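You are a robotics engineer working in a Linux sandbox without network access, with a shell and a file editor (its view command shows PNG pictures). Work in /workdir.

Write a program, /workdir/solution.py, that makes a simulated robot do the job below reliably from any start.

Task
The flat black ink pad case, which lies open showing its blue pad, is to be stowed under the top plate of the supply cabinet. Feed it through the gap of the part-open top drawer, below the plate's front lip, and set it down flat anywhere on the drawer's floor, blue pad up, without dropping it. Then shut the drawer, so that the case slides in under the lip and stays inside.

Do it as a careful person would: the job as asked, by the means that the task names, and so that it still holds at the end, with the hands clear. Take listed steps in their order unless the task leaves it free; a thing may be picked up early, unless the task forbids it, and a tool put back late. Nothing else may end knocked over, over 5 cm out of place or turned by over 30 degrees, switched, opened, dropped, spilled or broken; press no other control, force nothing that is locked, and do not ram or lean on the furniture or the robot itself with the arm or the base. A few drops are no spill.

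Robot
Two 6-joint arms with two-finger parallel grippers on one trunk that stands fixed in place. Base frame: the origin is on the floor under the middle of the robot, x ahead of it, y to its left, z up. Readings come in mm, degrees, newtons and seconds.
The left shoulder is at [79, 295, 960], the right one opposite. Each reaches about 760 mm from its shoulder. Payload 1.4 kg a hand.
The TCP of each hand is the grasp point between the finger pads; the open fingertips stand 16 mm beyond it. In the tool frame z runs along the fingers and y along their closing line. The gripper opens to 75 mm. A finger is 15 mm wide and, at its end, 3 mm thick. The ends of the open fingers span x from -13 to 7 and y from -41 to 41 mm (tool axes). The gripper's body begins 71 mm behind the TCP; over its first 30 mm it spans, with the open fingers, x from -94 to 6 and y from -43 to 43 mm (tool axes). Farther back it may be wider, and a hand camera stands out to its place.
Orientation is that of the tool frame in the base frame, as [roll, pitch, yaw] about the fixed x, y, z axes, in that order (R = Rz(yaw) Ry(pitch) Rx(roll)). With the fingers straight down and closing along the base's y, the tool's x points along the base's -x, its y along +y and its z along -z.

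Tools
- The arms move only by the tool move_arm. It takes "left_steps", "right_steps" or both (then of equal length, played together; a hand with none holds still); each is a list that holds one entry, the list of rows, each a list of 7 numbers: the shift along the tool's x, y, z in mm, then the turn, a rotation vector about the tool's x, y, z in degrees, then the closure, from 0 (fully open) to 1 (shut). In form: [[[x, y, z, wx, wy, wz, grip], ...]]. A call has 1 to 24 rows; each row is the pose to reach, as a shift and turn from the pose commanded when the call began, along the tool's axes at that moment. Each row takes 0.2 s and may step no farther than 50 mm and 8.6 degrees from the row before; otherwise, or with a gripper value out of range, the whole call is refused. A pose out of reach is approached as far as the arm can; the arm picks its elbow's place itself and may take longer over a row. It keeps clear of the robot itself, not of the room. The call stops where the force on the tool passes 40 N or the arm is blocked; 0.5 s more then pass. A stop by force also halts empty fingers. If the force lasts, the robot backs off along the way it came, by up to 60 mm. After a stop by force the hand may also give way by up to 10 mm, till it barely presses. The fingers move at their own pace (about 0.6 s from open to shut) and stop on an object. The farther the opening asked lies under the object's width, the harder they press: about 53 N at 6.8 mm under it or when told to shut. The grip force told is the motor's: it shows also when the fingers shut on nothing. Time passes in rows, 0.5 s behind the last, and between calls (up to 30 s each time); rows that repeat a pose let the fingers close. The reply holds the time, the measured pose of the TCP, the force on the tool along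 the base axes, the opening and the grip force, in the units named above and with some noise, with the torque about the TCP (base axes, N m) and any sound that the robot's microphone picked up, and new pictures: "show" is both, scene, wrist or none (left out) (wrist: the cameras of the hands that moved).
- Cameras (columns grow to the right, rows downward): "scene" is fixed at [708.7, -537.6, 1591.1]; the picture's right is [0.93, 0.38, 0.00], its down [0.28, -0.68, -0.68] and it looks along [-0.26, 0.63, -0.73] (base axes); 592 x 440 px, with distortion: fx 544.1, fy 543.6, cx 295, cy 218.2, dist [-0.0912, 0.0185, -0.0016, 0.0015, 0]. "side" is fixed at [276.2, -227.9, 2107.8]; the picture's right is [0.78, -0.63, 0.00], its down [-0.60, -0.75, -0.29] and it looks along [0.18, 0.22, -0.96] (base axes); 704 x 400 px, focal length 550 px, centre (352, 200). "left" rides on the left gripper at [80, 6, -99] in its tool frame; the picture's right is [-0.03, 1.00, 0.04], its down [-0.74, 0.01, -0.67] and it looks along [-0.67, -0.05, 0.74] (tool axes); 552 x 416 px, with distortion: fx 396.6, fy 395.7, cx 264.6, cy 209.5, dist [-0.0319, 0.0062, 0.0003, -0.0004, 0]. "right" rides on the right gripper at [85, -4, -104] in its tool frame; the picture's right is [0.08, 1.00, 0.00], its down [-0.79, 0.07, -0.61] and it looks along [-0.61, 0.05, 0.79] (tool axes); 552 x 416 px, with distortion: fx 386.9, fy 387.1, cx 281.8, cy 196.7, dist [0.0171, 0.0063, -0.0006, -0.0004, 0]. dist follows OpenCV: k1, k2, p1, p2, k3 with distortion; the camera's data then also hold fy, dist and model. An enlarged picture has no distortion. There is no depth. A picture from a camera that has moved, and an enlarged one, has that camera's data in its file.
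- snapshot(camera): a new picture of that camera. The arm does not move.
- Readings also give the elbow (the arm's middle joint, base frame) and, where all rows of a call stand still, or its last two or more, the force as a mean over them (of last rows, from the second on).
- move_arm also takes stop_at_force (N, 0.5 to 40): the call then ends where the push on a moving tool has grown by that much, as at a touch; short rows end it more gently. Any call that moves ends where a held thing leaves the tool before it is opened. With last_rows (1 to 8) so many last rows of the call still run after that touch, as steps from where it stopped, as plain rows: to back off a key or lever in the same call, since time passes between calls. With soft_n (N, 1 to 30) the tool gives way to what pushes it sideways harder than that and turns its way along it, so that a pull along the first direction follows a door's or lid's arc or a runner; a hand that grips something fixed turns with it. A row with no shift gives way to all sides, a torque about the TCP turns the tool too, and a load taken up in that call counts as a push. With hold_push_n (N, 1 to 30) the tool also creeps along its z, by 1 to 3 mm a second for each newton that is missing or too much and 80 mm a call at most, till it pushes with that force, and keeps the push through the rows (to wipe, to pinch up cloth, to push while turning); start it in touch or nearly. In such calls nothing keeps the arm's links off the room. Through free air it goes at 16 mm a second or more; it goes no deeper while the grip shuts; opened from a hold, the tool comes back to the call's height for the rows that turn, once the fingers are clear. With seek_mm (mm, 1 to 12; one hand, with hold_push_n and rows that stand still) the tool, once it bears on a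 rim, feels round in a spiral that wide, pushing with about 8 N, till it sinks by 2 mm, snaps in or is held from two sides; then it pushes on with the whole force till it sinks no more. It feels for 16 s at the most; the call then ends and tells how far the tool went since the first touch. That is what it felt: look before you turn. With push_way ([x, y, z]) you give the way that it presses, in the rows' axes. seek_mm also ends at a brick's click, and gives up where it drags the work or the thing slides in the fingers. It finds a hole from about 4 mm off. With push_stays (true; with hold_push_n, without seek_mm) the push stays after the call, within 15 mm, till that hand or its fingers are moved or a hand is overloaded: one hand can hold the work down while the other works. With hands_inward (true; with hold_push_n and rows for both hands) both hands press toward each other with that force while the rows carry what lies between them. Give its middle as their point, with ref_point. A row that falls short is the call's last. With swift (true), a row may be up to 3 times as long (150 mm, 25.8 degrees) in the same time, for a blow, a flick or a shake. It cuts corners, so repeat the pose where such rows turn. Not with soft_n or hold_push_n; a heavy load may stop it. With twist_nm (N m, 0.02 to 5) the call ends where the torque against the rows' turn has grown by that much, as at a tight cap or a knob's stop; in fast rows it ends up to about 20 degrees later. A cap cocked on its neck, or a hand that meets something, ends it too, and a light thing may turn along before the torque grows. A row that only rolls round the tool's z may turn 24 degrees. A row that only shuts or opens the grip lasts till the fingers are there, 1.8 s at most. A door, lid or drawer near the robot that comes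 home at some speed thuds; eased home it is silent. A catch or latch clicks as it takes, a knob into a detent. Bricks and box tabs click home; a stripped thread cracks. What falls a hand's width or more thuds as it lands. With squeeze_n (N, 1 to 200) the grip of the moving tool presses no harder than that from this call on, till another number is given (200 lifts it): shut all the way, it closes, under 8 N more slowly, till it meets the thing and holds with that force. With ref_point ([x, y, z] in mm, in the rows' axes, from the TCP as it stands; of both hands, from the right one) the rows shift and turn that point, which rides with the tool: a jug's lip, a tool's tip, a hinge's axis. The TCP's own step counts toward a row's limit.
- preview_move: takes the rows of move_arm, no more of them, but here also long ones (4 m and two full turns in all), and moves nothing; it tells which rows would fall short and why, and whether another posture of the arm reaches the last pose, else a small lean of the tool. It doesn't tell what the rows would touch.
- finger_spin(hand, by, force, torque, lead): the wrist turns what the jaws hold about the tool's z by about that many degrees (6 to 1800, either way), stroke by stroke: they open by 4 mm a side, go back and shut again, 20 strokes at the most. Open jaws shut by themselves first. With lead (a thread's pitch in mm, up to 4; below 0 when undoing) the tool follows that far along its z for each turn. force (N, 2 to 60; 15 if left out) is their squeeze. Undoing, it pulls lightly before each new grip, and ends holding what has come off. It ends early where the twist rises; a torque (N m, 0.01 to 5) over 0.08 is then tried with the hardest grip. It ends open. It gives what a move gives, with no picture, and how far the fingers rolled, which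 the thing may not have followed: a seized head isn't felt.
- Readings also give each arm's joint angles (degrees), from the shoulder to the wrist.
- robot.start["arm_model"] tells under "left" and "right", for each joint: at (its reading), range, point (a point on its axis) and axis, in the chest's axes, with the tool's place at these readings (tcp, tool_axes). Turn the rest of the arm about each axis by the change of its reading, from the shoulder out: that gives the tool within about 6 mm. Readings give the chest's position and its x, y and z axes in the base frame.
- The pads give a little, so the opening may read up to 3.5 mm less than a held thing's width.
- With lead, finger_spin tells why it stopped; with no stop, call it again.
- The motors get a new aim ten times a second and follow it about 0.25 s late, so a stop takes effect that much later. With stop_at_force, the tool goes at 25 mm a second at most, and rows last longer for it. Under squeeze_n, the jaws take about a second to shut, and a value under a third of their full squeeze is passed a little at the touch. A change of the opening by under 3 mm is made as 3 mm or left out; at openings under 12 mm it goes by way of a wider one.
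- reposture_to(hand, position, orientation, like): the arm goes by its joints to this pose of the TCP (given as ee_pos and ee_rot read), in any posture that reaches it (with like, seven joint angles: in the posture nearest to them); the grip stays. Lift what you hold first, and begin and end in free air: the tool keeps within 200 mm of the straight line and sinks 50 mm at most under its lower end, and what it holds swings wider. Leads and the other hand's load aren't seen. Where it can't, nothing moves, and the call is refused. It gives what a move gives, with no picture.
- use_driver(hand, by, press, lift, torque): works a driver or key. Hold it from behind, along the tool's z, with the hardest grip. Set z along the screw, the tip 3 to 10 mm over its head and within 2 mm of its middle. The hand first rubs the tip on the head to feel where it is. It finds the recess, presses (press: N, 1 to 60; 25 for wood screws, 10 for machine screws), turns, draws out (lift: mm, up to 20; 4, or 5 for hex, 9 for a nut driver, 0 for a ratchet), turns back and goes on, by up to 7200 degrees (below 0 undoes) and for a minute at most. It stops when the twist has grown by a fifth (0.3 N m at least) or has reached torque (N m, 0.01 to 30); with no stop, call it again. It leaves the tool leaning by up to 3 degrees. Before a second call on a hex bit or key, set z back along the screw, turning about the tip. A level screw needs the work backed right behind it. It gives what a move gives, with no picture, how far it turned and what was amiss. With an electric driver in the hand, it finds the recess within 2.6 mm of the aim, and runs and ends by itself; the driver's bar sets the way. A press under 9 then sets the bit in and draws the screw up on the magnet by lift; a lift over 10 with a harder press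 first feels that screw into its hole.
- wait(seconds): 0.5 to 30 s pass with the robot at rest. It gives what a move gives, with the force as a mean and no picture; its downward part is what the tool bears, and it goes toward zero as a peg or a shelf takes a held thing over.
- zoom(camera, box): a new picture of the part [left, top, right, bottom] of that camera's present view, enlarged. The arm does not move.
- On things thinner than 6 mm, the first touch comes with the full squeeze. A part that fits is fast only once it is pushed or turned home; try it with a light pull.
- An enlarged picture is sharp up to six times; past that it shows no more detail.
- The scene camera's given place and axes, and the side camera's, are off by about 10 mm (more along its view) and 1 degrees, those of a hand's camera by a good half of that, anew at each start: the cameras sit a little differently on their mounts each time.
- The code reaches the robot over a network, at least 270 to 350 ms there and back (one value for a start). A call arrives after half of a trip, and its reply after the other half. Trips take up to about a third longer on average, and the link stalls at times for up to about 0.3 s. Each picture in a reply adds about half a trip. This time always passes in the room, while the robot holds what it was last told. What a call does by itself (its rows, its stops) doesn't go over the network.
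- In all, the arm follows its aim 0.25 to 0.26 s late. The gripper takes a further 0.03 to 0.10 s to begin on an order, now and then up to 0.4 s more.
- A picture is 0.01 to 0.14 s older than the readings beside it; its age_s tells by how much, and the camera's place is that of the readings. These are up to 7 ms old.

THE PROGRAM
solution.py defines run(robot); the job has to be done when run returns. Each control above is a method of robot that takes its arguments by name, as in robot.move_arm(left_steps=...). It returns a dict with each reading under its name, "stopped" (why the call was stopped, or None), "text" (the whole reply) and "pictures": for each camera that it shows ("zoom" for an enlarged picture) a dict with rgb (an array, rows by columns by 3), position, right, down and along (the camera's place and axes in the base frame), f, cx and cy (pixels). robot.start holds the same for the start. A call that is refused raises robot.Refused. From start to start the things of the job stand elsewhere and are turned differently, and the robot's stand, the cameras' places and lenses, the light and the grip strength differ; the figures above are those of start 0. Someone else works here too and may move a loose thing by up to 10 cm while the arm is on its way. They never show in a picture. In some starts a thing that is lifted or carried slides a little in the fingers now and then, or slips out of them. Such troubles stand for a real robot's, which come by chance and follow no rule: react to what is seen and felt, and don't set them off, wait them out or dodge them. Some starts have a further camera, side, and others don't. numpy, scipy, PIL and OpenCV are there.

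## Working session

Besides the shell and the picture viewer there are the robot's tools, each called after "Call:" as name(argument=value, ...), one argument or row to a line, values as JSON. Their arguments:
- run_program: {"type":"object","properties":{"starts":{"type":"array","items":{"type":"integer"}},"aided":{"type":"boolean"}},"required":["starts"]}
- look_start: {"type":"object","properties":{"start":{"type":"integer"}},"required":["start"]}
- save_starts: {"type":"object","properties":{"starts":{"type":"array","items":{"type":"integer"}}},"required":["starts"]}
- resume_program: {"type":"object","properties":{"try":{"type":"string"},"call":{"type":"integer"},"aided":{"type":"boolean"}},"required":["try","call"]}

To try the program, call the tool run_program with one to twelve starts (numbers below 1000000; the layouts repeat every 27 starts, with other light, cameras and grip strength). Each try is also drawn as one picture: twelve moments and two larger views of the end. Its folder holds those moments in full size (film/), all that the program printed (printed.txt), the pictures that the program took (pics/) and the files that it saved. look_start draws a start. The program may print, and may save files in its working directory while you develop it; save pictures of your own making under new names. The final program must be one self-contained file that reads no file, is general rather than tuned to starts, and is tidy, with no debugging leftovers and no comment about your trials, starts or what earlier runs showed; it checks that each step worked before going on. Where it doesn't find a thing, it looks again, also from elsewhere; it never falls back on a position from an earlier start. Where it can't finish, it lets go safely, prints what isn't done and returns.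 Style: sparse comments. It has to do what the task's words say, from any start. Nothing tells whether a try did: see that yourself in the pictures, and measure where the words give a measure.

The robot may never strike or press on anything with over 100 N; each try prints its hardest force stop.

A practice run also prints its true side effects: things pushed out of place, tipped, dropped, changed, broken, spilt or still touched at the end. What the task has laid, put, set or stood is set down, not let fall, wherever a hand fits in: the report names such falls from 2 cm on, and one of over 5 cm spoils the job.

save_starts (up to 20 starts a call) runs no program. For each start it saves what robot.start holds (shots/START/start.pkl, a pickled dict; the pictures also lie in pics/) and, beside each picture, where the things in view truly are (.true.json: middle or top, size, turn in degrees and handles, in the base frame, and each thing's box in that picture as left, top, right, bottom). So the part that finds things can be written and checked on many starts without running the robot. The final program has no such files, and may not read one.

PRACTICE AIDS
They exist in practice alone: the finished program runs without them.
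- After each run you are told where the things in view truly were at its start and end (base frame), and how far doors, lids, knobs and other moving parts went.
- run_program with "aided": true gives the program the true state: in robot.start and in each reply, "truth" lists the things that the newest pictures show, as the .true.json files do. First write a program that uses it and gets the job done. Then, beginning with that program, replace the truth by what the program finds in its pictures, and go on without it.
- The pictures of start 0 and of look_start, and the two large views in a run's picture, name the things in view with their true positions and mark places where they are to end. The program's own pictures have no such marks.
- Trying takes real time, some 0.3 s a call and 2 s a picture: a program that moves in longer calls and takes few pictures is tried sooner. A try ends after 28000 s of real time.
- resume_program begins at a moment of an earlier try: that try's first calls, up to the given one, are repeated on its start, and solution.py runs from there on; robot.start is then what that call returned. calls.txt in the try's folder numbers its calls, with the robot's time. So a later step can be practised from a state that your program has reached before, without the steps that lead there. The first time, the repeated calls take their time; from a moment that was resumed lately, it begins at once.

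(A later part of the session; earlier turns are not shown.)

```bash
cd /workdir && cat dev/p0_head.py dev/p1_view.py dev/p3_kin.py dev/dbg.py
```

```text
"""Stow the open ink pad case in the part-open top drawer, then shut the drawer.

Lengths are in mm and angles in degrees; poses are 4 x 4 matrices.
Cabinet frame: origin on the middle of the top plate's upper front edge, x into the cabinet, z up.
Case frame: origin under the middle of the hinge, x along it, y toward the lid, z up.
"""
import itertools
from dataclasses import dataclass

import cv2
import numpy as np
from scipy import ndimage
from scipy.sparse.csgraph import dijkstra
from scipy.spatial.transform import Rotation


class Trouble(Exception):
    """A step did not work."""


class Hopeless(Exception):
    """Trying again would not help."""


# ---------------------------------------------------------------- geometry

def rot(axes, angles):
    return Rotation.from_euler(axes, angles, degrees=True).as_matrix()


def turn_of(R):
    return Rotation.from_matrix(R).as_rotvec(degrees=True)


def turned(w):
    return Rotation.from_rotvec(w, degrees=True).as_matrix()


def pose(R=np.eye(3), p=(0, 0, 0)):
    R, p = np.asarray(R, float), np.asarray(p, float)
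    T = np.zeros(np.broadcast_shapes(R.shape[:-2], p.shape[:-1]) + (4, 4))
    T[..., :3, :3], T[..., :3, 3], T[..., 3, 3] = R, p, 1
    return T


def shift(x=0, y=0, z=0):
    return pose(p=np.stack(np.broadcast_arrays(x, y, z), -1))


def flat(x, y, z, yaw):
    return pose(rot('z', yaw), (x, y, z))


def yaw_of(T):
    return np.degrees(np.arctan2(T[..., 1, 0] - T[..., 0, 1], T[..., 0, 0] + T[..., 1, 1]))


def tilt_of(T):
    return np.degrees(np.arccos(np.clip(T[..., 2, 2], -1, 1)))


def wrap(angle):
    return (angle + 180) % 360 - 180


def apply(T, points):
    return np.asarray(points, float) @ np.swapaxes(T[..., :3, :3], -1, -2) + (
        T[..., :3, 3] if np.ndim(points) == 1 else T[..., None, :3, 3])


def unit(v):
    return v / np.maximum(np.linalg.norm(v, axis=-1, keepdims=True), 1e-9)


def ramp(value, low, high):
    return np.clip((value - low) / (high - low), 0, 1)


def box(x0, x1, y0, y1, z0, z1):
    return [[x0, y0, z0], [x1, y1, z1]]


def bounds(points, margin=0):
    return [points.min(0) - margin, points.max(0) + margin]


inv = np.linalg.inv
norm = np.linalg.norm


# ---------------------------------------------------------------- pictures

class View:
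    """A picture with its camera; `hidden` marks pixels that the robot may cover."""

    def __init__(self, picture):
        axes = np.array([picture[k] for k in ('right', 'down', 'along')], float).T
        self.T = pose(Rotation.from_matrix(axes).as_matrix(), picture['position'])
        self.f = np.array([picture['f'], picture.get('fy', picture['f'])], float)
        self.c = np.array([picture['cx'], picture['cy']]) - 0.5
        self.dist = np.zeros(5) if picture.get('dist') is None else np.array(picture['dist'], float)
        self.rgb = np.asarray(picture['rgb'])
        self.size = np.array(self.rgb.shape[1::-1])
        self.log = np.log(cv2.GaussianBlur(self.rgb.astype(np.float32), (0, 0), 0.8) + 12)
        self.shade = np.exp(self.log * 0.7) @ np.float32([0.2, 0.3, 0.5]) / 22
        log = self.log[::4, ::4].reshape(-1, 3)
        self.tone = self.log - np.median(log[log.min(1) >= np.percentile(log.min(1), 75)], 0)
        red, green, blue = np.moveaxis(self.tone, 2, 0)
        self.tint = (np.exp(blue) - np.exp(red)) * 1.5
        self.warm = ramp(red - blue, 0.2, 0.4) * ramp(red, -1.1, -0.8) * ramp(green - blue, 0.08, 0.18)
        self.pale = ramp(green, -1.0, -0.6) * (1 - ramp(np.abs(red - blue), 0.15, 0.3))
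        self.hidden = np.zeros(self.rgb.shape[:2], np.uint8)
        self.spacing = 1        # the least pixels between edge samples

    def pixels(self, local):
        """Pixels of points that are given in the camera's frame."""
        z = np.maximum(local[..., 2], 1.0)
        x, y = np.clip(local[..., 0] / z, -30, 30), np.clip(local[..., 1] / z, -30, 30)
        k1, k2, p1, p2, k3 = self.dist
        r = x * x + y * y
        near = r < 1.5
        g = 1 + near * r * (k1 + r * (k2 + r * k3))
        return self.c + self.f * np.stack([x * g + near * (2 * p1 * x * y + p2 * (r + 2 * x * x)),
                                           y * g + near * (2 * p2 * x * y + p1 * (r + 2 * y * y))], -1)

    def project(self, points):
        return self.pixels(apply(inv(self.T), points))

    def rays(self, uv):
        K = np.array([[self.f[0], 0, self.c[0]], [0, self.f[1], self.c[1]], [0, 0, 1]])
        xy = cv2.undistortPoints(np.array(uv, float).reshape(-1, 1, 2), K, self.dist)[:, 0]
        return np.c_[xy, np.ones(len(xy))]

    def sees(self, uv, margin=3):
        inside = ((uv > margin) & (uv < self.size - 1 - margin)).all(-1)
        ij = np.clip(uv, 0, self.size - 1).astype(int)
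        return inside & (self.hidden[ij[..., 1], ij[..., 0]] == 0)

    def hide(self, parts, rim):
        """Marks convex parts (corner points in the base frame), grown by `rim` mm."""
        for corners in parts:
            local = apply(inv(self.T), corners)
            local = local[local[:, 2] > 15]
            if len(local) > 2:
                hull = cv2.convexHull(self.pixels(local).astype(np.int32))
                cv2.fillConvexPoly(self.hidden, hull, 1)
                width = int(np.clip(2 * rim * self.f[0] / local[:, 2].mean(), 1, 200))
                cv2.polylines(self.hidden, [hull], True, 1, width)

    def hide_balls(self, centres, radii):
        local = apply(inv(self.T), centres)
        for (u, v), depth, radius in zip(self.pixels(local), local[:, 2], radii):
            if depth > radius:
                cv2.circle(self.hidden, (int(u), int(v)), int(radius * self.f[0] / depth), 1, -1)


def sample(image, uv):
    uv = np.asarray(uv, np.float32)
    grid = uv.reshape(len(uv), -1, 2)
    out = cv2.remap(image, grid, None, cv2.INTER_LINEAR, borderMode=cv2.BORDER_REPLICATE)
    return out.reshape(uv.shape[:-1] + image.shape[2:])


def blocked(eye, points, boxes):
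    """Which points lie behind one of the boxes, as seen from the eye."""
    way = (eye - points)[:, None]
    way = np.where(np.abs(way) < 1e-6, 1e-6, way)
    a = (boxes[:, 0] + 0.2 - points[:, None]) / way
    b = (boxes[:, 1] - 0.2 - points[:, None]) / way
    enter, leave = np.minimum(a, b).max(-1), np.maximum(a, b).min(-1)
    return ((enter < leave) & (leave > 0) & (enter < 1)).any(1)


def box_edges(boxes, eye, step, skip=0.0):
    """Points on the edges that the eye sees, their directions, their boxes and whether they are outline."""
    rows = []
    for k, b in enumerate(boxes):
        facing = np.array([eye < b[0], eye > b[1]])
        for a, i, j in itertools.product(range(3), (0, 1), (0, 1)):
            u, v = (a + 1) % 3, (a + 2) % 3
            length = b[1, a] - b[0, a] - 2 * skip
            if length >= step and (facing[i, u] or facing[j, v]):
                n = int(length / step)
                row = np.zeros((n, 8))
                row[:, a] = b[0, a] + skip + (np.arange(n) + 0.5) * length / n
                row[:, u], row[:, v], row[:, 3 + a] = b[i, u], b[j, v], 1
                row[:, 6:] = k, facing[i, u] != facing[j, v]
                rows.append(row)
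    rows = np.vstack(rows)
    rows = rows[~blocked(eye, rows[:, :3], boxes)]
    return rows[:, :3], rows[:, 3:6], rows[:, 6].astype(int), rows[:, 7] > 0


def edge_normals(view, T, points, ways):
    uv = view.pixels(apply(T, points))
    along = unit(view.pixels(apply(T, points + ways)) - uv)
    return uv, along[:, ::-1] * (1, -1)


def slopes(image, uv, normal, reach):
    """The picture's slope across each edge point, from -reach to reach pixels."""
    across = np.arange(-reach - 1, reach + 2)[None, :, None, None] * normal[:, None, None]
    along = np.arange(-3, 4, 1.5)[None, None, :, None] * (normal[:, ::-1] * (1, -1))[:, None, None]
    profile = sample(image, uv[:, None, None] + across + along).mean(2)
    return (profile[:, 2:] - profile[:, :-2]) / 2


def nearest_peak(strength, least):
    """Offset of the best peak in each row, preferring near ones, and its weight."""
    reach = strength.shape[1] // 2
    left, mid, right = strength[:, :-2], strength[:, 1:-1], strength[:, 2:]
    offsets = np.arange(-reach + 1, reach)
    peak = (mid >= left) & (mid > right) & (mid > least)
    merit = peak * np.sqrt(np.clip(mid, 0, 8 * least)) * np.exp(-(offsets / reach) ** 2)
    rows, k = np.arange(len(mid)), merit.argmax(1)
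    a, b, c = left[rows, k], mid[rows, k], right[rows, k]
    fine = np.clip(0.5 * (c - a) / np.maximum(2 * b - a - c, 1e-6), -0.5, 0.5)
    return offsets[k] + fine, peak[rows, k] * np.clip(b / (3 * least), 0, 1)


# ---------------------------------------------------------------- the arm's kinematics

UPPER, FORE, BEND, WRIST, SHOULDER = 264.0, 252.25, 13.77, 74.0, 20.0
TCP = np.array([44.0, 0.0, 166.3])        # from where the last two axes meet
TIP = np.array([2.8, 0.0, 16.0])          # the fingertips' corner on the camera's side


def spin(axis, angle):
    c, s = np.cos(np.radians(angle)), np.sin(np.radians(angle))
    R = np.zeros(np.shape(angle) + (3, 3))
    i, j = (axis + 1) % 3, (axis + 2) % 3
    R[..., axis, axis], R[..., i, i], R[..., j, j], R[..., j, i], R[..., i, j] = 1, c, c, s, -s
    return pose(R)


def reading(reply, hand):
    return pose(rot('xyz', reply[hand + '_ee_rot']), reply[hand + '_ee_pos'])


def string(a, b, n, radius):
    return np.c_[np.linspace(a, b, n), np.full(n, radius)]


class Kinematics:
    """Joint angles here turn the same way on both arms, and the fifth is zero when straight."""

    def __init__(self, start, hand):
        model = start['arm_model'][hand]
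        self.base = np.array(start['chest position']) + (*model['point'][0][:2], model['point'][1][2])
        low, high = np.array(model['range'], float)[[0, 1, 3, 4, 5, 6]].T
        if model['axis'][0][2] < 0:
            low[0], high[0] = -high[0], -low[0]
        self.low, self.high = low - (0, 0, 0, 0, 90, 0), high - (0, 0, 0, 0, 90, 0)
        self.camera = inv(reading(start, hand)) @ View(start['pictures'][hand]).T

    def frames(self, q):
        """The frames of the six joints and of the tool."""
        q = np.moveaxis(np.asarray(q, float), -1, 0)
        steps = (pose(p=self.base) @ spin(2, q[0]), shift(SHOULDER) @ spin(1, q[1]),
                 shift(z=UPPER) @ spin(1, q[2] - BEND), shift(z=FORE) @ spin(1, q[3] + BEND),
                 shift(z=WRIST) @ spin(0, q[4]), spin(2, q[5]), pose(p=TCP))
        return list(itertools.accumulate(steps, np.matmul))

    def tool(self, q):
        return self.frames(q)[-1]

    def joints(self, T, offsets=np.zeros(6)):
        """Joint readings for tool poses, and the least room they leave to a limit (negative: out of reach)."""
        R = T[..., :3, :3]
        w = T[..., :3, 3] - R @ TCP - self.base
        q0 = np.degrees(np.arctan2(w[..., 1], w[..., 0]))
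        R = spin(2, -q0)[..., :3, :3] @ R
        pitch = np.degrees(np.arctan2(R[..., 0, 2], R[..., 2, 2])) % 360
        q4 = np.degrees(np.arcsin(np.clip(-R[..., 1, 2], -1, 1)))
        q5 = np.degrees(np.arctan2(R[..., 1, 0], R[..., 1, 1]))
        out = np.hypot(w[..., 0], w[..., 1]) - SHOULDER - WRIST * np.sin(np.radians(pitch))
        up = w[..., 2] - WRIST * np.cos(np.radians(pitch))
        span = np.hypot(out, up)
        elbow = np.arccos(np.clip((span ** 2 - UPPER ** 2 - FORE ** 2) / (2 * UPPER * FORE), -1, 1))
        q1 = np.degrees(np.arctan2(out, up) - np.arctan2(FORE * np.sin(elbow), UPPER + FORE * np.cos(elbow)))
        q2 = np.degrees(elbow) + BEND
        q = np.stack([q0, q1, q2, pitch - q1 - q2, q4, q5], -1) - offsets
        room = np.minimum(q - self.low, self.high - q).min(-1)
        return q, np.minimum(room, (UPPER + FORE - 3 - span) * 0.6)

    def hand_balls(self, width):
        """Balls (x, y, z, radius) in the tool frame that stand for the hand; the first four are the fingertips."""
        side = [(3, 2, 16), (-9, 2, 16), (3.5, 7.5, -11), (-32, 7.5, -11), (4, 16, -31), (-54, 16, -31),
                (4, 23.5, -49), (-45, 23.5, -49), (-72, 20, -40), (-90, 23.5, -49)]
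        fingers = [(x, (y + width / 2) * m, z, 0.5) for x, y, z in side for m in (1, -1)]
        wide = max(43, width / 2 + 24)
        body = [(x, y * m, z, 0.5) for x in (6, -44, -94) for y, z in ((wide, -64), (43, -82), (43, -101))
                for m in (1, -1)]
        lens = apply(self.camera, (0, 0, -12))
        return np.vstack([fingers, body, string((-44, 0, -112), (-44, 0, -190), 4, 34), [(-80, 0, -110, 16)],
                          string((5, 0, -112), lens, 6, 9)[:-1], [(*lens, 23)]])

    def balls(self, q, width):
        """Centres and radii of the balls for hand and arm."""
        F = self.frames(q)
        groups = ((F[6], self.hand_balls(width)),
                  (F[3], np.array([(-45, 0, 74, 36), (-72, 0, 74, 36), (-20, 0, 35, 38), (0, 0, 0, 42)])),
                  (F[2], string((0, 0, 0), (0, 0, 210), 6, 42)), (F[1], string((0, 0, 110), (0, 0, 215), 3, 44)))
        return (np.concatenate([apply(T, g[:, :3]) for T, g in groups], -2),
                np.concatenate([g[:, 3] for _, g in groups]))




import pickle, traceback
np.set_printoptions(suppress=True, precision=1, linewidth=200)
LOG = open('log.txt', 'w')
def log(*a):
    print(*[round(float(v), 2) if isinstance(v, (float, np.floating)) else v for v in a], file=LOG, flush=True)
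Arm.log = lambda self, *a: log('  ', *a)
_look, _run, _n = Arm.look, run, [0]
def _dbg_look(self, *a, **k):
    state = dict(q=self.q, errors=self.errors, cover=self.cover, held=self.held, camera=self.kin.camera, cal=self.calibration, T=self.room.T, opening=self.room.opening, case=self.room.case, hand=self.hand, a=a, k=k, clutter=self.room.clutter)
    state = pickle.loads(pickle.dumps(state))
    log('look', _n[0], 'call', _calls[0] + 1)
    v, ok, K = out = _look(self, *a, **k)
    state['reply'] = _last[0]
    pickle.dump(state, open(f'look{_n[0]:02d}.pkl', 'wb'))
    im = v.rgb[..., ::-1].copy(); o = self.room.opening
    for sh, T, col in ((carcass_edges(o), inv(v.T), (0, 255, 0)), (drawer_edges(o), inv(v.T) @ shift(-o), (0, 255, 255))) + (((case_edges, inv(v.T) @ K, (0, 0, 255)),) if K is not None else ()):
        L = apply(T, sh(inv(T)[:3, 3])[0])
        for q in v.pixels(L[L[:, 2] > 20]): cv2.circle(im, tuple((q + .5).astype(int).tolist()), 1, col, -1)
    cv2.imwrite(f'look{_n[0]:02d}.jpg', im); _n[0] += 1
    return out
Arm.look = _dbg_look
_last, _calls = [None], [0]
SLIP, NOSIDE = (), False
_arms = {}
_rise = Arm.rise
def _dbg_rise(self, *a):
    _arms['held'] = self; return _rise(self, *a)
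Arm.rise = _dbg_rise
class _Spy:
    def __init__(s, r):
        s.r = r; s.start = dict(r.start); s.Refused = r.Refused
        if NOSIDE: s.start['pictures'] = {k: v for k, v in r.start['pictures'].items() if k != 'side'}
    def __getattr__(s, n):
        def f(**k):
            o = getattr(s.r, n)(**k)
            a = _arms.get('held')
            if SLIP and a is not None and a.held is not None and n == 'move_arm' and 'done' not in _arms:
                z = (a.tool() @ a.held)[2, 3]; mode = SLIP[int(s.start['pictures']['scene']['rgb'].sum()) % len(SLIP)]
                if (z > mode > 0) or (z < mode < 0):
                    log('INJECT', mode, (a.tool() @ a.held)[:3, 3]); _arms['done'] = 1
                    s.r.move_arm(**{a.hand + '_steps': [[[0] * 6 + [0.7]] * 2]})
                    o = s.r.move_arm(**{a.hand + '_steps': [[[0] * 6 + [1]] * 3]}, show='wrist')
            pass; _last[0] = o; _calls[0] += 1
            extra = [l for l in o['text'].splitlines() if not l.startswith(('time', 'left_', 'right_', 'chest', 'Pictures', 'picture'))]
            if n == 'move_arm' and (o['stopped'] or any(w in o['text'] for w in ('ound', 'reach', 'short', 'thud'))): log('!!', _calls[0], o['stopped'], ' | '.join(extra)[:250])
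            return o
        return f
def run(robot):
    pickle.dump(robot.start, open('start.pkl', 'wb'))
    try: _run(_Spy(robot))
    except Exception: log(traceback.format_exc()); raise
    log('end time', _last[0].get('time'), 'calls', _calls[0])
```

```bash
cd /workdir && cat dev/p2_model.py
```

```text
# ---------------------------------------------------------------- shapes

FLOOR = -137.5          # the drawer's floor, under the plate's top
FRONT = 11.0            # the shut drawer's face, behind the plate's edge
CARCASS = np.array([box(0, 585, -307.5, 307.5, -24, 0),
                    box(30, 580, -300, -282, -420, -24), box(30, 580, 282, 300, -420, -24),
                    box(FRONT, 29, -298, 298, -420, -172)])
DRAWER = np.array([box(FRONT, 29, -298, 298, -169, -29.5),
                   box(29, 300, 255.5, 267.5, -146, -60.5), box(29, 300, -267.5, -255.5, -146, -60.5),
                   box(28, 41, -256, 256, -146, -60.5), box(28, 530, -257, 257, -146, FLOOR),
                   box(-32, -20, -102, 102, -107, -95)])
CASE = np.array([box(-49.5, 49.5, -67, -6.5, 2, 13.8),
                 box(-54.6, 54.6, -72.3, -70.1, 0, 15.8), box(-54.6, 54.6, -3.6, -1.4, 0, 15.8),
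                 box(-54.6, -52.4, -72.3, -1.4, 0, 15.8), box(52.4, 54.6, -72.3, -1.4, 0, 15.8),
                 box(-55, 55, 2.4, 71.1, 0, 8.4), box(-54.2, 54.2, -71.5, 70.7, 1, 6)])
FINGER = np.array([[3.6, 22.4, -47], [3.5, 7.4, -11.2], [3.6, 2.5, 15.6], [2.8, 0, 16.2], [-8.8, 0, 16],
                   [-31.2, 0.5, -10.2]])
FINGER_LINES = np.stack([FINGER[:-1], FINGER[1:]], 1)


def level_of(case):
    return 0 if case[2, 3] > FLOOR / 2 else FLOOR


def corners(b):
    return np.array(list(itertools.product(*zip(*b))), float)


def hand_parts(width):
    """Convex parts of fingers and gripper body in the tool frame."""
    cuts = [box(-9, 3.5, 0, 2.6, 16, 16), box(-32, 4, 0, 7.5, -11, -11), box(-54, 4, 0, 16, -31, -31),
            box(-90, 4, 0, 23.5, -49, -49), box(-90, 4, 0, 23.5, -72, -72)]
    parts = [(np.vstack([corners(a), corners(b)]) + (0, width / 2, 0)) * (1, mirror, 1)
             for a, b in zip(cuts, cuts[1:]) for mirror in (1, -1)]
    return parts + [corners(box(-94, 6, -43, 43, -101, -64)),
                    corners(box(-44, 6, -62, 62, -72, -55))]


def carcass_edges(opening, step=9):
    def edges(eye):
        solid = np.concatenate([CARCASS, [box(31, 579, -299, 299, -900, -23)], DRAWER - (opening, 0, 0)])
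        points, ways, k, _ = box_edges(solid, eye, step)
        keep = (k < len(CARCASS)) & (points[:, 0] < 560) & (points[:, 2] > -400)
        return points[keep], ways[keep], np.zeros(keep.sum())
    return edges


def drawer_edges(opening, step=9):
    def edges(eye):
        solid = np.concatenate([DRAWER, CARCASS + (opening, 0, 0)])
        points, ways, k, _ = box_edges(solid, eye, step)
        keep = (k < 3) & (points[:, 0] < opening + 25)
        return points[keep], ways[keep], np.zeros(keep.sum())
    return edges


def case_edges(eye):
    """The shell's edges against the background (sign 1 or -1, by side) and against the pad (2 or -2)."""
    points, ways, k, _ = box_edges(CASE, eye, 3, skip=4)
    points, ways = points[k < len(CASE) - 1], ways[k < len(CASE) - 1]
    side = unit(np.cross(ways, points - eye))

    def shown(through):
        way = (through - eye)[:, None] + 1e-9
        a, b = (CASE[:, 0] - eye) / way, (CASE[:, 1] - eye) / way
        enter, leave = np.minimum(a, b).max(-1), np.maximum(a, b).min(-1)
        return (enter < leave).any(1) * np.where(np.where(enter < leave, enter, np.inf).argmin(1) > 0, 1, -1)

    sign = shown(points - 0.15 * side) - shown(points + 0.15 * side)
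    keep = (sign != 0) & (sign == shown(points - 1.2 * side) - shown(points + 1.2 * side))
    keep &= (points[:, 2] > 1) | (np.arange(len(points)) % 5 == 0)      # shadows blur the lower edges
    return points[keep], ways[keep], sign[keep]


def under_plate(case):
    def edges(eye):
        points, ways, sign = case_edges(eye)
        keep = ~blocked(apply(case, eye), apply(case, points), CARCASS[:1])
        return points[keep], ways[keep], sign[keep]
    return edges


def finger_edges(width):
    def edges(eye):
        points, ways, signs = [], [], []
        for mirror, line in itertools.product((1, -1), FINGER_LINES):
            a, b = (line + (0, width / 2, 0)) * (1, mirror, 1)
            core = np.array([0, (width / 2 + 3.5) * mirror, -4])
            for t in np.linspace(0.2, 0.8, 5) if norm(b - a) < 5 else np.linspace(0.1, 0.9, 12):
                points.append(a + t * (b - a))
                ways.append(unit(b - a))
                signs.append(np.sign(np.cross(b - a, a - eye) @ (a - core)))
        return np.array(points), np.array(ways), np.array(signs)
    return edges


# ---------------------------------------------------------------- fitting shapes to edges

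FAINT = 0.008           # the weakest slope that counts as an edge


@dataclass
class Fit:
    x: np.ndarray
    cover: np.ndarray
    matched: np.ndarray     # edge points of each shape
    seen: np.ndarray
    surprise: float

    @property
    def merit(self):
        return self.matched.sum() - 0.3 * self.seen.sum() - 0.7 * self.surprise

    def share(self, k, least):
        return self.matched[k].sum() / max(self.seen[k].sum(), least)


def small(x):
    return pose(turned(x[..., 3:6]), x[..., :3])


def spreads(*values):
    return np.diag(np.square(np.hstack(values), dtype=float))


def edge_profiles(view, shapes, place, x, reach):
    """For all edge points in view: their shape, the edge strength across them, and how x moves them."""
    nudged = [place(x + 0.01 * e) for e in np.eye(len(x))]
    owner, strength, J = [np.zeros(0, int)], [np.zeros((0, 2 * reach + 1))], [np.zeros((0, len(x)))]
    for k, (shape, T) in enumerate(zip(shapes, place(x))):
        points, ways, sign = shape(inv(T)[:3, 3])
        uv, normal = edge_normals(view, T, points, ways)
        keep = view.sees(uv) & (apply(T, points)[:, 2] > 40)
        keep[1:] &= np.diff(np.cumsum(np.minimum(norm(np.diff(uv, axis=0), axis=1) / view.spacing, 1)) // 1,
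                            prepend=0) > 0
        if keep.any():
            points, sign, uv, normal = points[keep], sign[keep, None], uv[keep], normal[keep]
            slope, tinted = slopes(view.shade, uv, normal, reach), np.abs(sign[:, 0]) == 2
            if tinted.any():
                slope[tinted] = slopes(view.tint, uv[tinted], normal[tinted], reach)
            seen = view.sees(uv[:, None] + np.arange(-reach, reach + 1)[:, None] * normal[:, None], 1)
            owner.append(np.full(len(uv), k))
            strength.append(np.where(sign == 0, np.abs(slope), sign * slope / 4) * seen)
            J.append(np.array([((view.pixels(apply(P[k], points)) - uv) * normal).sum(1) / 0.01 for P in nudged]).T)
    return np.concatenate(owner), np.vstack(strength), np.vstack(J)


def leap(view, shapes, place, x, cover, reach, seed):
    """A wide random search around x for the best match of edges."""
    _, strength, J = edge_profiles(view, shapes, place, x, reach)
    if len(J) < 8:
        return x
    merit = np.sqrt(ramp(strength, FAINT, 8 * FAINT)) * (strength == ndimage.maximum_filter1d(strength, 5))
    merit = ndimage.grey_dilation(merit, size=(1, 3))
    root = np.linalg.cholesky(cover + 1e-9 * np.eye(len(x)))
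    _, gains, axes = np.linalg.svd(J @ root, full_matrices=False)
    root = root @ axes[:max(1, (gains > np.sqrt(len(J))).sum())].T
    moves = (J @ root).astype(np.float32)
    random = np.random.default_rng(seed)
    best = np.zeros((1, root.shape[1]))
    for stride, blur in zip((1, 0.45, 0.25, 0.15, 0.08, 0.04), np.array([1, 0.7, 0.5, 0.3, 0.2, 0.1]) * reach / 5 + 2):
        slide = np.abs(np.arange(-int(blur), int(blur) + 1))[None] / blur
        soft = np.pad(ndimage.grey_dilation(merit, structure=-slide), ((0, 0), (1, 1)))
        tries = best[random.integers(len(best), size=2500)] + stride * random.normal(size=(2500, root.shape[1]))
        at = np.clip(tries.astype(np.float32) @ moves.T + reach + 1.5, 0, 2 * reach + 2).astype(int)
        score = soft[np.arange(len(J)), at].mean(1) - 0.006 * (tries ** 2).sum(1)
        best = tries[np.argsort(-score)[:40]]
    return x + root @ best[0]


def align(view, shapes, place, cover, reaches, x=None):
    """Fits shapes to the picture's edges.

    place(x) gives each shape's pose in the camera's frame, and cover the covariance of x about zero.
    """
    x = np.zeros(len(cover)) if x is None else np.array(x, float)
    prior = inv(cover)
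    for reach in reaches:
        owner, strength, J = edge_profiles(view, shapes, place, x, reach)
        offset, weight = nearest_peak(strength, FAINT)
        step = np.zeros(len(x))
        for scale in np.array([1, 0.6, 0.4, 0.3, 0.3]) * reach:
            w = weight / (1 + ((offset - J @ step) / scale) ** 2) ** 2 / (4 + reach)
            H = J.T @ (J * w[:, None]) + prior
            step = np.linalg.solve(H, J.T @ (w * offset) - prior @ x)
        x = x + step
    hit = (np.abs(offset - J @ step) < 1.5) & (weight > 0.4)
    return Fit(x, inv(H), np.bincount(owner[hit], minlength=len(shapes)),
               np.bincount(owner, minlength=len(shapes)), x @ prior @ x)


def search_edges(view, shapes, place, cover, reach, seeds=2, near=False):
    """The best of several fits: from the guess itself and from wide searches around it."""
    x = np.zeros(len(cover))
    starts = [x] + [leap(view, shapes, place, x, cover, reach, k) for k in range(seeds)]
    fits = [align(view, shapes, place, cover, (9, 6, 4, 3), start) for start in starts]
    if near:
        fits += [align(view, shapes, place, cover, (30, 18, 10, 6, 4, 3), fit.x) for fit in fits]
    return max(fits, key=lambda fit: fit.merit)


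# ---------------------------------------------------------------- finding things

def calibrate_camera(view, tool, width):
    """The true camera pose in the tool frame, from the outline of the open fingers, and how well it fits."""
    T = inv(view.T) @ tool
    shape = finger_edges(width)
    points, ways, sign = shape(inv(T)[:3, 3])
    normal = edge_normals(view, T, points, ways)[1] * sign[:, None] * 3
    gray = cv2.GaussianBlur(view.log.mean(2), (0, 0), 1.5)
    tries = np.array(list(itertools.product(np.arange(-19, 19.1, 1.2), np.arange(-19, 19.1, 1.2),
                                            np.arange(-26, 26.1, 2))))
    uv = view.pixels(apply(T, points) + tries[:, None])
    step = np.clip(sample(gray, uv + normal) - sample(gray, uv - normal), -0.1, 0.6)
    score = np.sqrt(np.maximum(step.reshape(len(tries), 2, -1).mean(2), 0)).sum(1)
    x = np.r_[T[:3, :3].T @ tries[score.argmax()], 0, 0, 0]
    fit = align(view, [shape], lambda x: [T @ small(x)], spreads([7] * 3, [0.5] * 3), (7, 5, 4, 3), x)
    return inv(T @ small(fit.x)), fit.share(0, 80)


def grid(xs, ys, z):
    return np.array([(x, y, z) for x in xs for y in ys], float)


class CaseColours:
    """Scores poses of the case by the colours that its pad, its lid and its surroundings would have."""

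    RING = np.vstack([grid((-60, 60), np.linspace(-66, 66, 7), 0), grid(np.linspace(-48, 48, 5), (-77, 77), 0)])
    SPOTS = (grid(np.linspace(-45, 45, 6), np.linspace(-62, -12, 4), 14.1),
             np.vstack([grid(np.linspace(-50, 50, 5), np.linspace(7, 67, 4), 8.6),
                        grid((-53.5, 53.5), (-55, -20), 16.1), grid((-30, 30), (-70.5, -3), 16.1)]), RING)

    def __init__(self, view):
        self.view = view
        rel = view.tone
        self.blue = ramp(rel[..., 2] - rel[..., 0], 0.1, 0.22) * ramp(rel[..., 2], -1.5, -1.2) * (view.hidden == 0)
        dark = ramp(-rel.mean(2), 0.4, 0.65) * (1 - self.blue)
        maps = (2 * self.blue - 1, 1.4 * dark - 1, 0.3 - 0.7 * dark - 1.3 * self.blue)
        self.maps = [np.pad((m * (view.hidden == 0))[1:-1, 1:-1], 1).astype(np.float32) for m in maps]

    def score(self, poses):
        """The poses, in the camera's frame, have to be turned much alike."""
        eye = inv(poses[len(poses) // 2])[:3, 3]
        total = np.zeros(len(poses))
        for spots, colour in zip(self.SPOTS, self.maps):
            spots = spots[~blocked(eye, spots, CASE)]
            if len(spots):
                total += sample(colour, self.view.pixels(apply(poses, spots))).mean(1)
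        return total

    def polish(self, T, spread, rounds=7):
        random = np.random.default_rng(0)
        mean, cover = np.zeros(6), np.diag(np.square(spread))
        for _ in range(rounds):
            x = random.multivariate_normal(mean, cover, 800)
            score = self.score(T @ pose(turned(x[:, 3:]), x[:, :3])) - 0.01 * ((x / spread) ** 2).sum(1)
            best = x[np.argsort(-score)[:50]]
            mean, cover = best.mean(0), np.cov(best.T) + 0.1 * cover
        return T @ small(mean)

    def pad_spots(self, frame, level, doubt=0):
        """Where in the cabinet the blue pixels would be, if they showed a case at that level."""
        rows, columns = np.nonzero(self.blue[::3, ::3] > 0.5)
        if not len(rows):
            return np.zeros((0, 3))
        eye = inv(frame)[:3, 3]
        rays = self.view.rays(np.c_[columns, rows] * 3) @ frame[:3, :3]
        rays = rays[rays[:, 2] < -0.05]
        spots = np.vstack([eye + rays * (level + 14 + z - eye[2]) / rays[:, 2:]
                           for z in np.linspace(-1.5, 1.5, 5) * doubt])
        possible = ~blocked(eye, spots, CARCASS[:1]) if level else spots[:, 0] > -40
        spots = spots[possible & (np.abs(spots[:, :2] - (150, 0)) < (450, 350)).all(1)]
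        return np.unique(np.round(spots / (5, 5, 0.5)), axis=0) * (5, 5, 0.5)

    def search(self, frame, level, doubt):
        """The likeliest poses of a case that lies at that level."""
        spots = np.random.default_rng(0).permutation(self.pad_spots(frame, level, doubt))[:3000]
        if len(spots) < 8:
            return []
        scores, best = np.zeros(60), []
        for k in range(60):
            poses = frame @ pose(rot('z', 6 * k), spots) @ shift(0, 37, -14)
            score = self.score(poses)
            scores[k] = score.max()
            best.append(poses[score.argmax()])
        peaks = scores == ndimage.maximum_filter1d(scores, 13, mode='wrap')
        return [best[k] for k in np.argsort(-scores) if peaks[k]][:3]


def level_line_angles(view):
    """The commonest directions, modulo 90, that the picture's straight edges have if they are level."""
    gx, gy = cv2.Scharr(view.shade, -1, 1, 0) / 32, cv2.Scharr(view.shade, -1, 0, 1) / 32
    xx, xy, yy = (cv2.GaussianBlur(m, (0, 0), 3) for m in (gx * gx, gx * gy, gy * gy))
    straight = np.hypot(xx - yy, 2 * xy) > 0.85 * (xx + yy)
    pale = ndimage.maximum_filter(view.pale, 5) > 0.8
    rows, columns = np.nonzero(straight & pale & (np.hypot(gx, gy) > 0.025) & (view.hidden == 0))
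    angle = 0.5 * np.arctan2(2 * xy, xx - yy)[rows, columns]
    uv = np.c_[columns, rows]
    across = np.cross(view.rays(uv), view.rays(uv + np.c_[-np.sin(angle), np.cos(angle)])) @ view.T[:3, :3].T
    votes = np.bincount(np.round(np.degrees(np.arctan2(across[:, 1], across[:, 0]))).astype(int) % 90,
                        np.abs(unit(across)[:, 2]) * norm(unit(across)[:, :2], axis=1), 90)
    votes = ndimage.gaussian_filter1d(votes, 1.5, mode='wrap')
    return np.argsort(-votes * (votes == ndimage.maximum_filter1d(votes, 9, mode='wrap')))[:2]


def cabinet_guesses(view, height):
    """Rough poses and openings, from the lines of plate and drawer in top-down copies of the picture."""
    cell, guesses = 6, []
    ticks = np.arange(-1500, 1500, cell)
    plane = np.stack(np.broadcast_arrays(ticks[:, None], ticks, 0), -1)
    openings = np.arange(90, 290, cell)
    gray = view.log.mean(2)

    def at(image, x, y):
        return np.roll(image, (-round(x / cell), -round(y / cell)), (0, 1))

    def mean(image, x, y):
        return cv2.blur(image.astype(np.float32), (max(1, y // cell), max(1, x // cell)))

    for yaw in (level_line_angles(view)[:, None] + np.arange(0, 360, 90)).ravel():
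        if abs(wrap(yaw)) > 125:
            continue
        uv = {z: view.project(apply(flat(0, 0, height + z, yaw), plane)) for z in (0, -27, -60, -101, -169)}

        def top_down(image, z):
            return sample(image, uv[z]) * view.sees(uv[z])

        def lines(z, axis, length):
            slope = ramp(np.abs(np.gradient(sample(gray, uv[z]), axis=axis)), 0.015, 0.08) * view.sees(uv[z])
            return mean(ndimage.maximum_filter1d(slope, 3, axis), length * axis, length * (1 - axis))

        sides, rim, walls = lines(0, 1, 400), lines(-27, 0, 590), lines(-60, 1, 110)
        score = lines(0, 0, 610) + 0.6 * rim + at(sides, 200, 307) + at(sides, 200, -307)
        score -= 2 * at(mean(top_down(1 - view.pale, 0), 400, 600), 200, 0)
        drawer = 0.5 * (at(rim, 11, 0) + at(rim, 29, 0) + at(walls, 85, 262) + at(walls, 85, -262)
                        + at(lines(-169, 0, 590), 11, 0))
        drawer += 1.5 * at(mean(ndimage.maximum_filter1d(top_down(view.warm, -101), 5, 0), 0, 200), -26, 0)
        drawer = np.array([at(drawer, -o, 0) for o in openings])
        places = apply(flat(0, 0, 0, yaw), plane)
        score = (score + drawer.max(0)) * (places[..., 0] > 150) * (norm(places, axis=2) < 1200)
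        score *= score == ndimage.maximum_filter(score, 7)
        for i, j in zip(*np.unravel_index(np.argsort(-score, axis=None)[:4], score.shape)):
            guesses.append((score[i, j], flat(*places[i, j, :2], height, yaw), openings[drawer[:, i, j].argmax()]))
    return [g[1:] for g in sorted(guesses, key=lambda g: -g[0])[:6]]


@dataclass
class Sighting:
    """The cabinet as one fixed camera has it."""
    T: np.ndarray
    opening: float
    fit: Fit
    merit: float

    @property
    def sure(self):
        return self.fit.share(0, 120) > 0.7 and self.fit.share(1, 100) > 0.7 and self.merit > 140


def fit_cabinet(view, T, opening, slack=1.0, travel=15):
    def place(x):
        local = inv(view.T) @ T @ small(x)
        return [local, local @ shift(-opening - x[6])]

    def lacks(colour, T, points):
        uv = view.pixels(apply(T, points))
        return np.mean((1 - sample(colour, uv)) * view.sees(uv))

    cover = spreads([18 * slack] * 3, np.array([0.6, 0.6, 1.2]) * slack, travel)
    fit = search_edges(view, [carcass_edges(opening), drawer_edges(opening)], place, cover, 30)
    plate, drawer = place(fit.x)
    handle = grid([-26], np.linspace(-90, 90, 19), -101)
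    handle = handle[~blocked(inv(drawer)[:3, 3], handle, DRAWER[:1])]
    merit = fit.merit - 300 * lacks(view.pale, plate, grid(range(10, 400, 30), range(-300, 301, 30), 0))
    if len(handle):
        merit -= 120 * lacks(ndimage.maximum_filter(view.warm, 5), drawer, handle)
    return Sighting(T @ small(fit.x), opening + fit.x[6], fit, merit)


def find_cabinet(view, height, others=()):
    best = max((fit_cabinet(view, *guess) for guess in [*others, *cabinet_guesses(view, height)]),
               key=lambda s: s.merit)
    for _ in range(2):
        T = flat(*best.T[:3, 3], yaw_of(best.T))
        best = max((fit_cabinet(view, T @ shift(plate), best.opening + plate - drawer)
                    for plate, drawer in ((0, 0), (30, 0), (-30, 0), (0, 30), (0, -30))), key=lambda s: s.merit)
    return best


def find_case(view, frame, spread, slack, known=None):
    """The case's pose, if it is in view, and how well its edges fit. `frame` is the cabinet as the camera has it.

    The colours are matched within `spread` of lying flat, and then the edges within `slack` of that.
    """
    colours, options = CaseColours(view), []
    guesses = [(colours.polish(guess, np.array(spread)), 0)
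               for level in (0, FLOOR) for guess in colours.search(frame, level, spread[2])]
    for guess, bonus in guesses if known is None else [*guesses, (frame @ known, 25)]:
        case = inv(frame) @ guess
        shape = under_plate(case) if level_of(case) else case_edges
        fit = search_edges(view, [shape], lambda x: [guess @ small(x)], spreads(slack), 25, near=True)
        T = guess @ small(fit.x)
        score = colours.score(T[None])[0]
        options.append((fit.merit + 60 * score + bonus, T, score, fit.share(0, 70)))
    _, T, score, quality = max(options, key=lambda option: option[0], default=(0, None, 0, 0))
    log('   case', round(score, 2), round(quality, 2), [round(o[0]) for o in options])
    return (T, quality) if quality > 0.8 - 0.3 * ramp(score, 0, 0.8) else (None, 0)


def find_clutter(view, cabinet, opening, level, case):
    """Boxes around the other things that stand on the plate (level 0) or on the drawer's floor."""
    cell = 4
    xs = np.arange(20, 420, cell) if level == 0 else np.arange(55 - opening, 160, cell)
    ys = np.arange(-284, 285, cell) if level == 0 else np.arange(-244, 245, cell)
    frame = inv(view.T) @ cabinet
    points, eye = grid(xs, ys, level + 1), inv(frame)[:3, 3]
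    solids = np.concatenate([CARCASS, (DRAWER - (opening, 0, 0))[[0, 1, 2, 3, 5]]]) + [(-5, -5, -5), (5, 5, 0)]
    seen = view.sees(view.pixels(apply(frame, points))) & ~blocked(eye, points, solids)
    if case is not None:
        seen &= ~blocked(apply(inv(case), eye), apply(inv(case), points), np.array([box(-66, 66, -83, 83, -9, 22)]))
    if level:
        seen &= sample(view.rgb, view.pixels(apply(frame, points))).max(1) < 250
    if seen.sum() < 200:
        return []
    hue = cv2.GaussianBlur(view.log @ np.float32([0.6, 0.4, -1]), (0, 0), 1.2)
    hue -= np.median(sample(hue, view.pixels(apply(frame, points[seen]))))
    boxes, column = [], seen
    for height in (2, 14) if level else (2, 25, 50, 75):
        uv = view.pixels(apply(frame, points + (0, 0, height)))
        column = column & (np.abs(sample(hue, uv)) > (0.09 if level else 0.22))
        labels, _ = ndimage.label(ndimage.binary_closing(np.pad(column.reshape(len(xs), -1), 4), iterations=3))
        for k, (i, j) in enumerate(ndimage.find_objects(labels[4:-4, 4:-4])):
            if (labels == k + 1).sum() >= (16 if height == 2 else 2):
                boxes.append(box(xs[i][0] - 6, xs[i][-1] + 6, ys[j][0] - 6, ys[j][-1] + 6, level, level + height + 25))
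    return boxes
```

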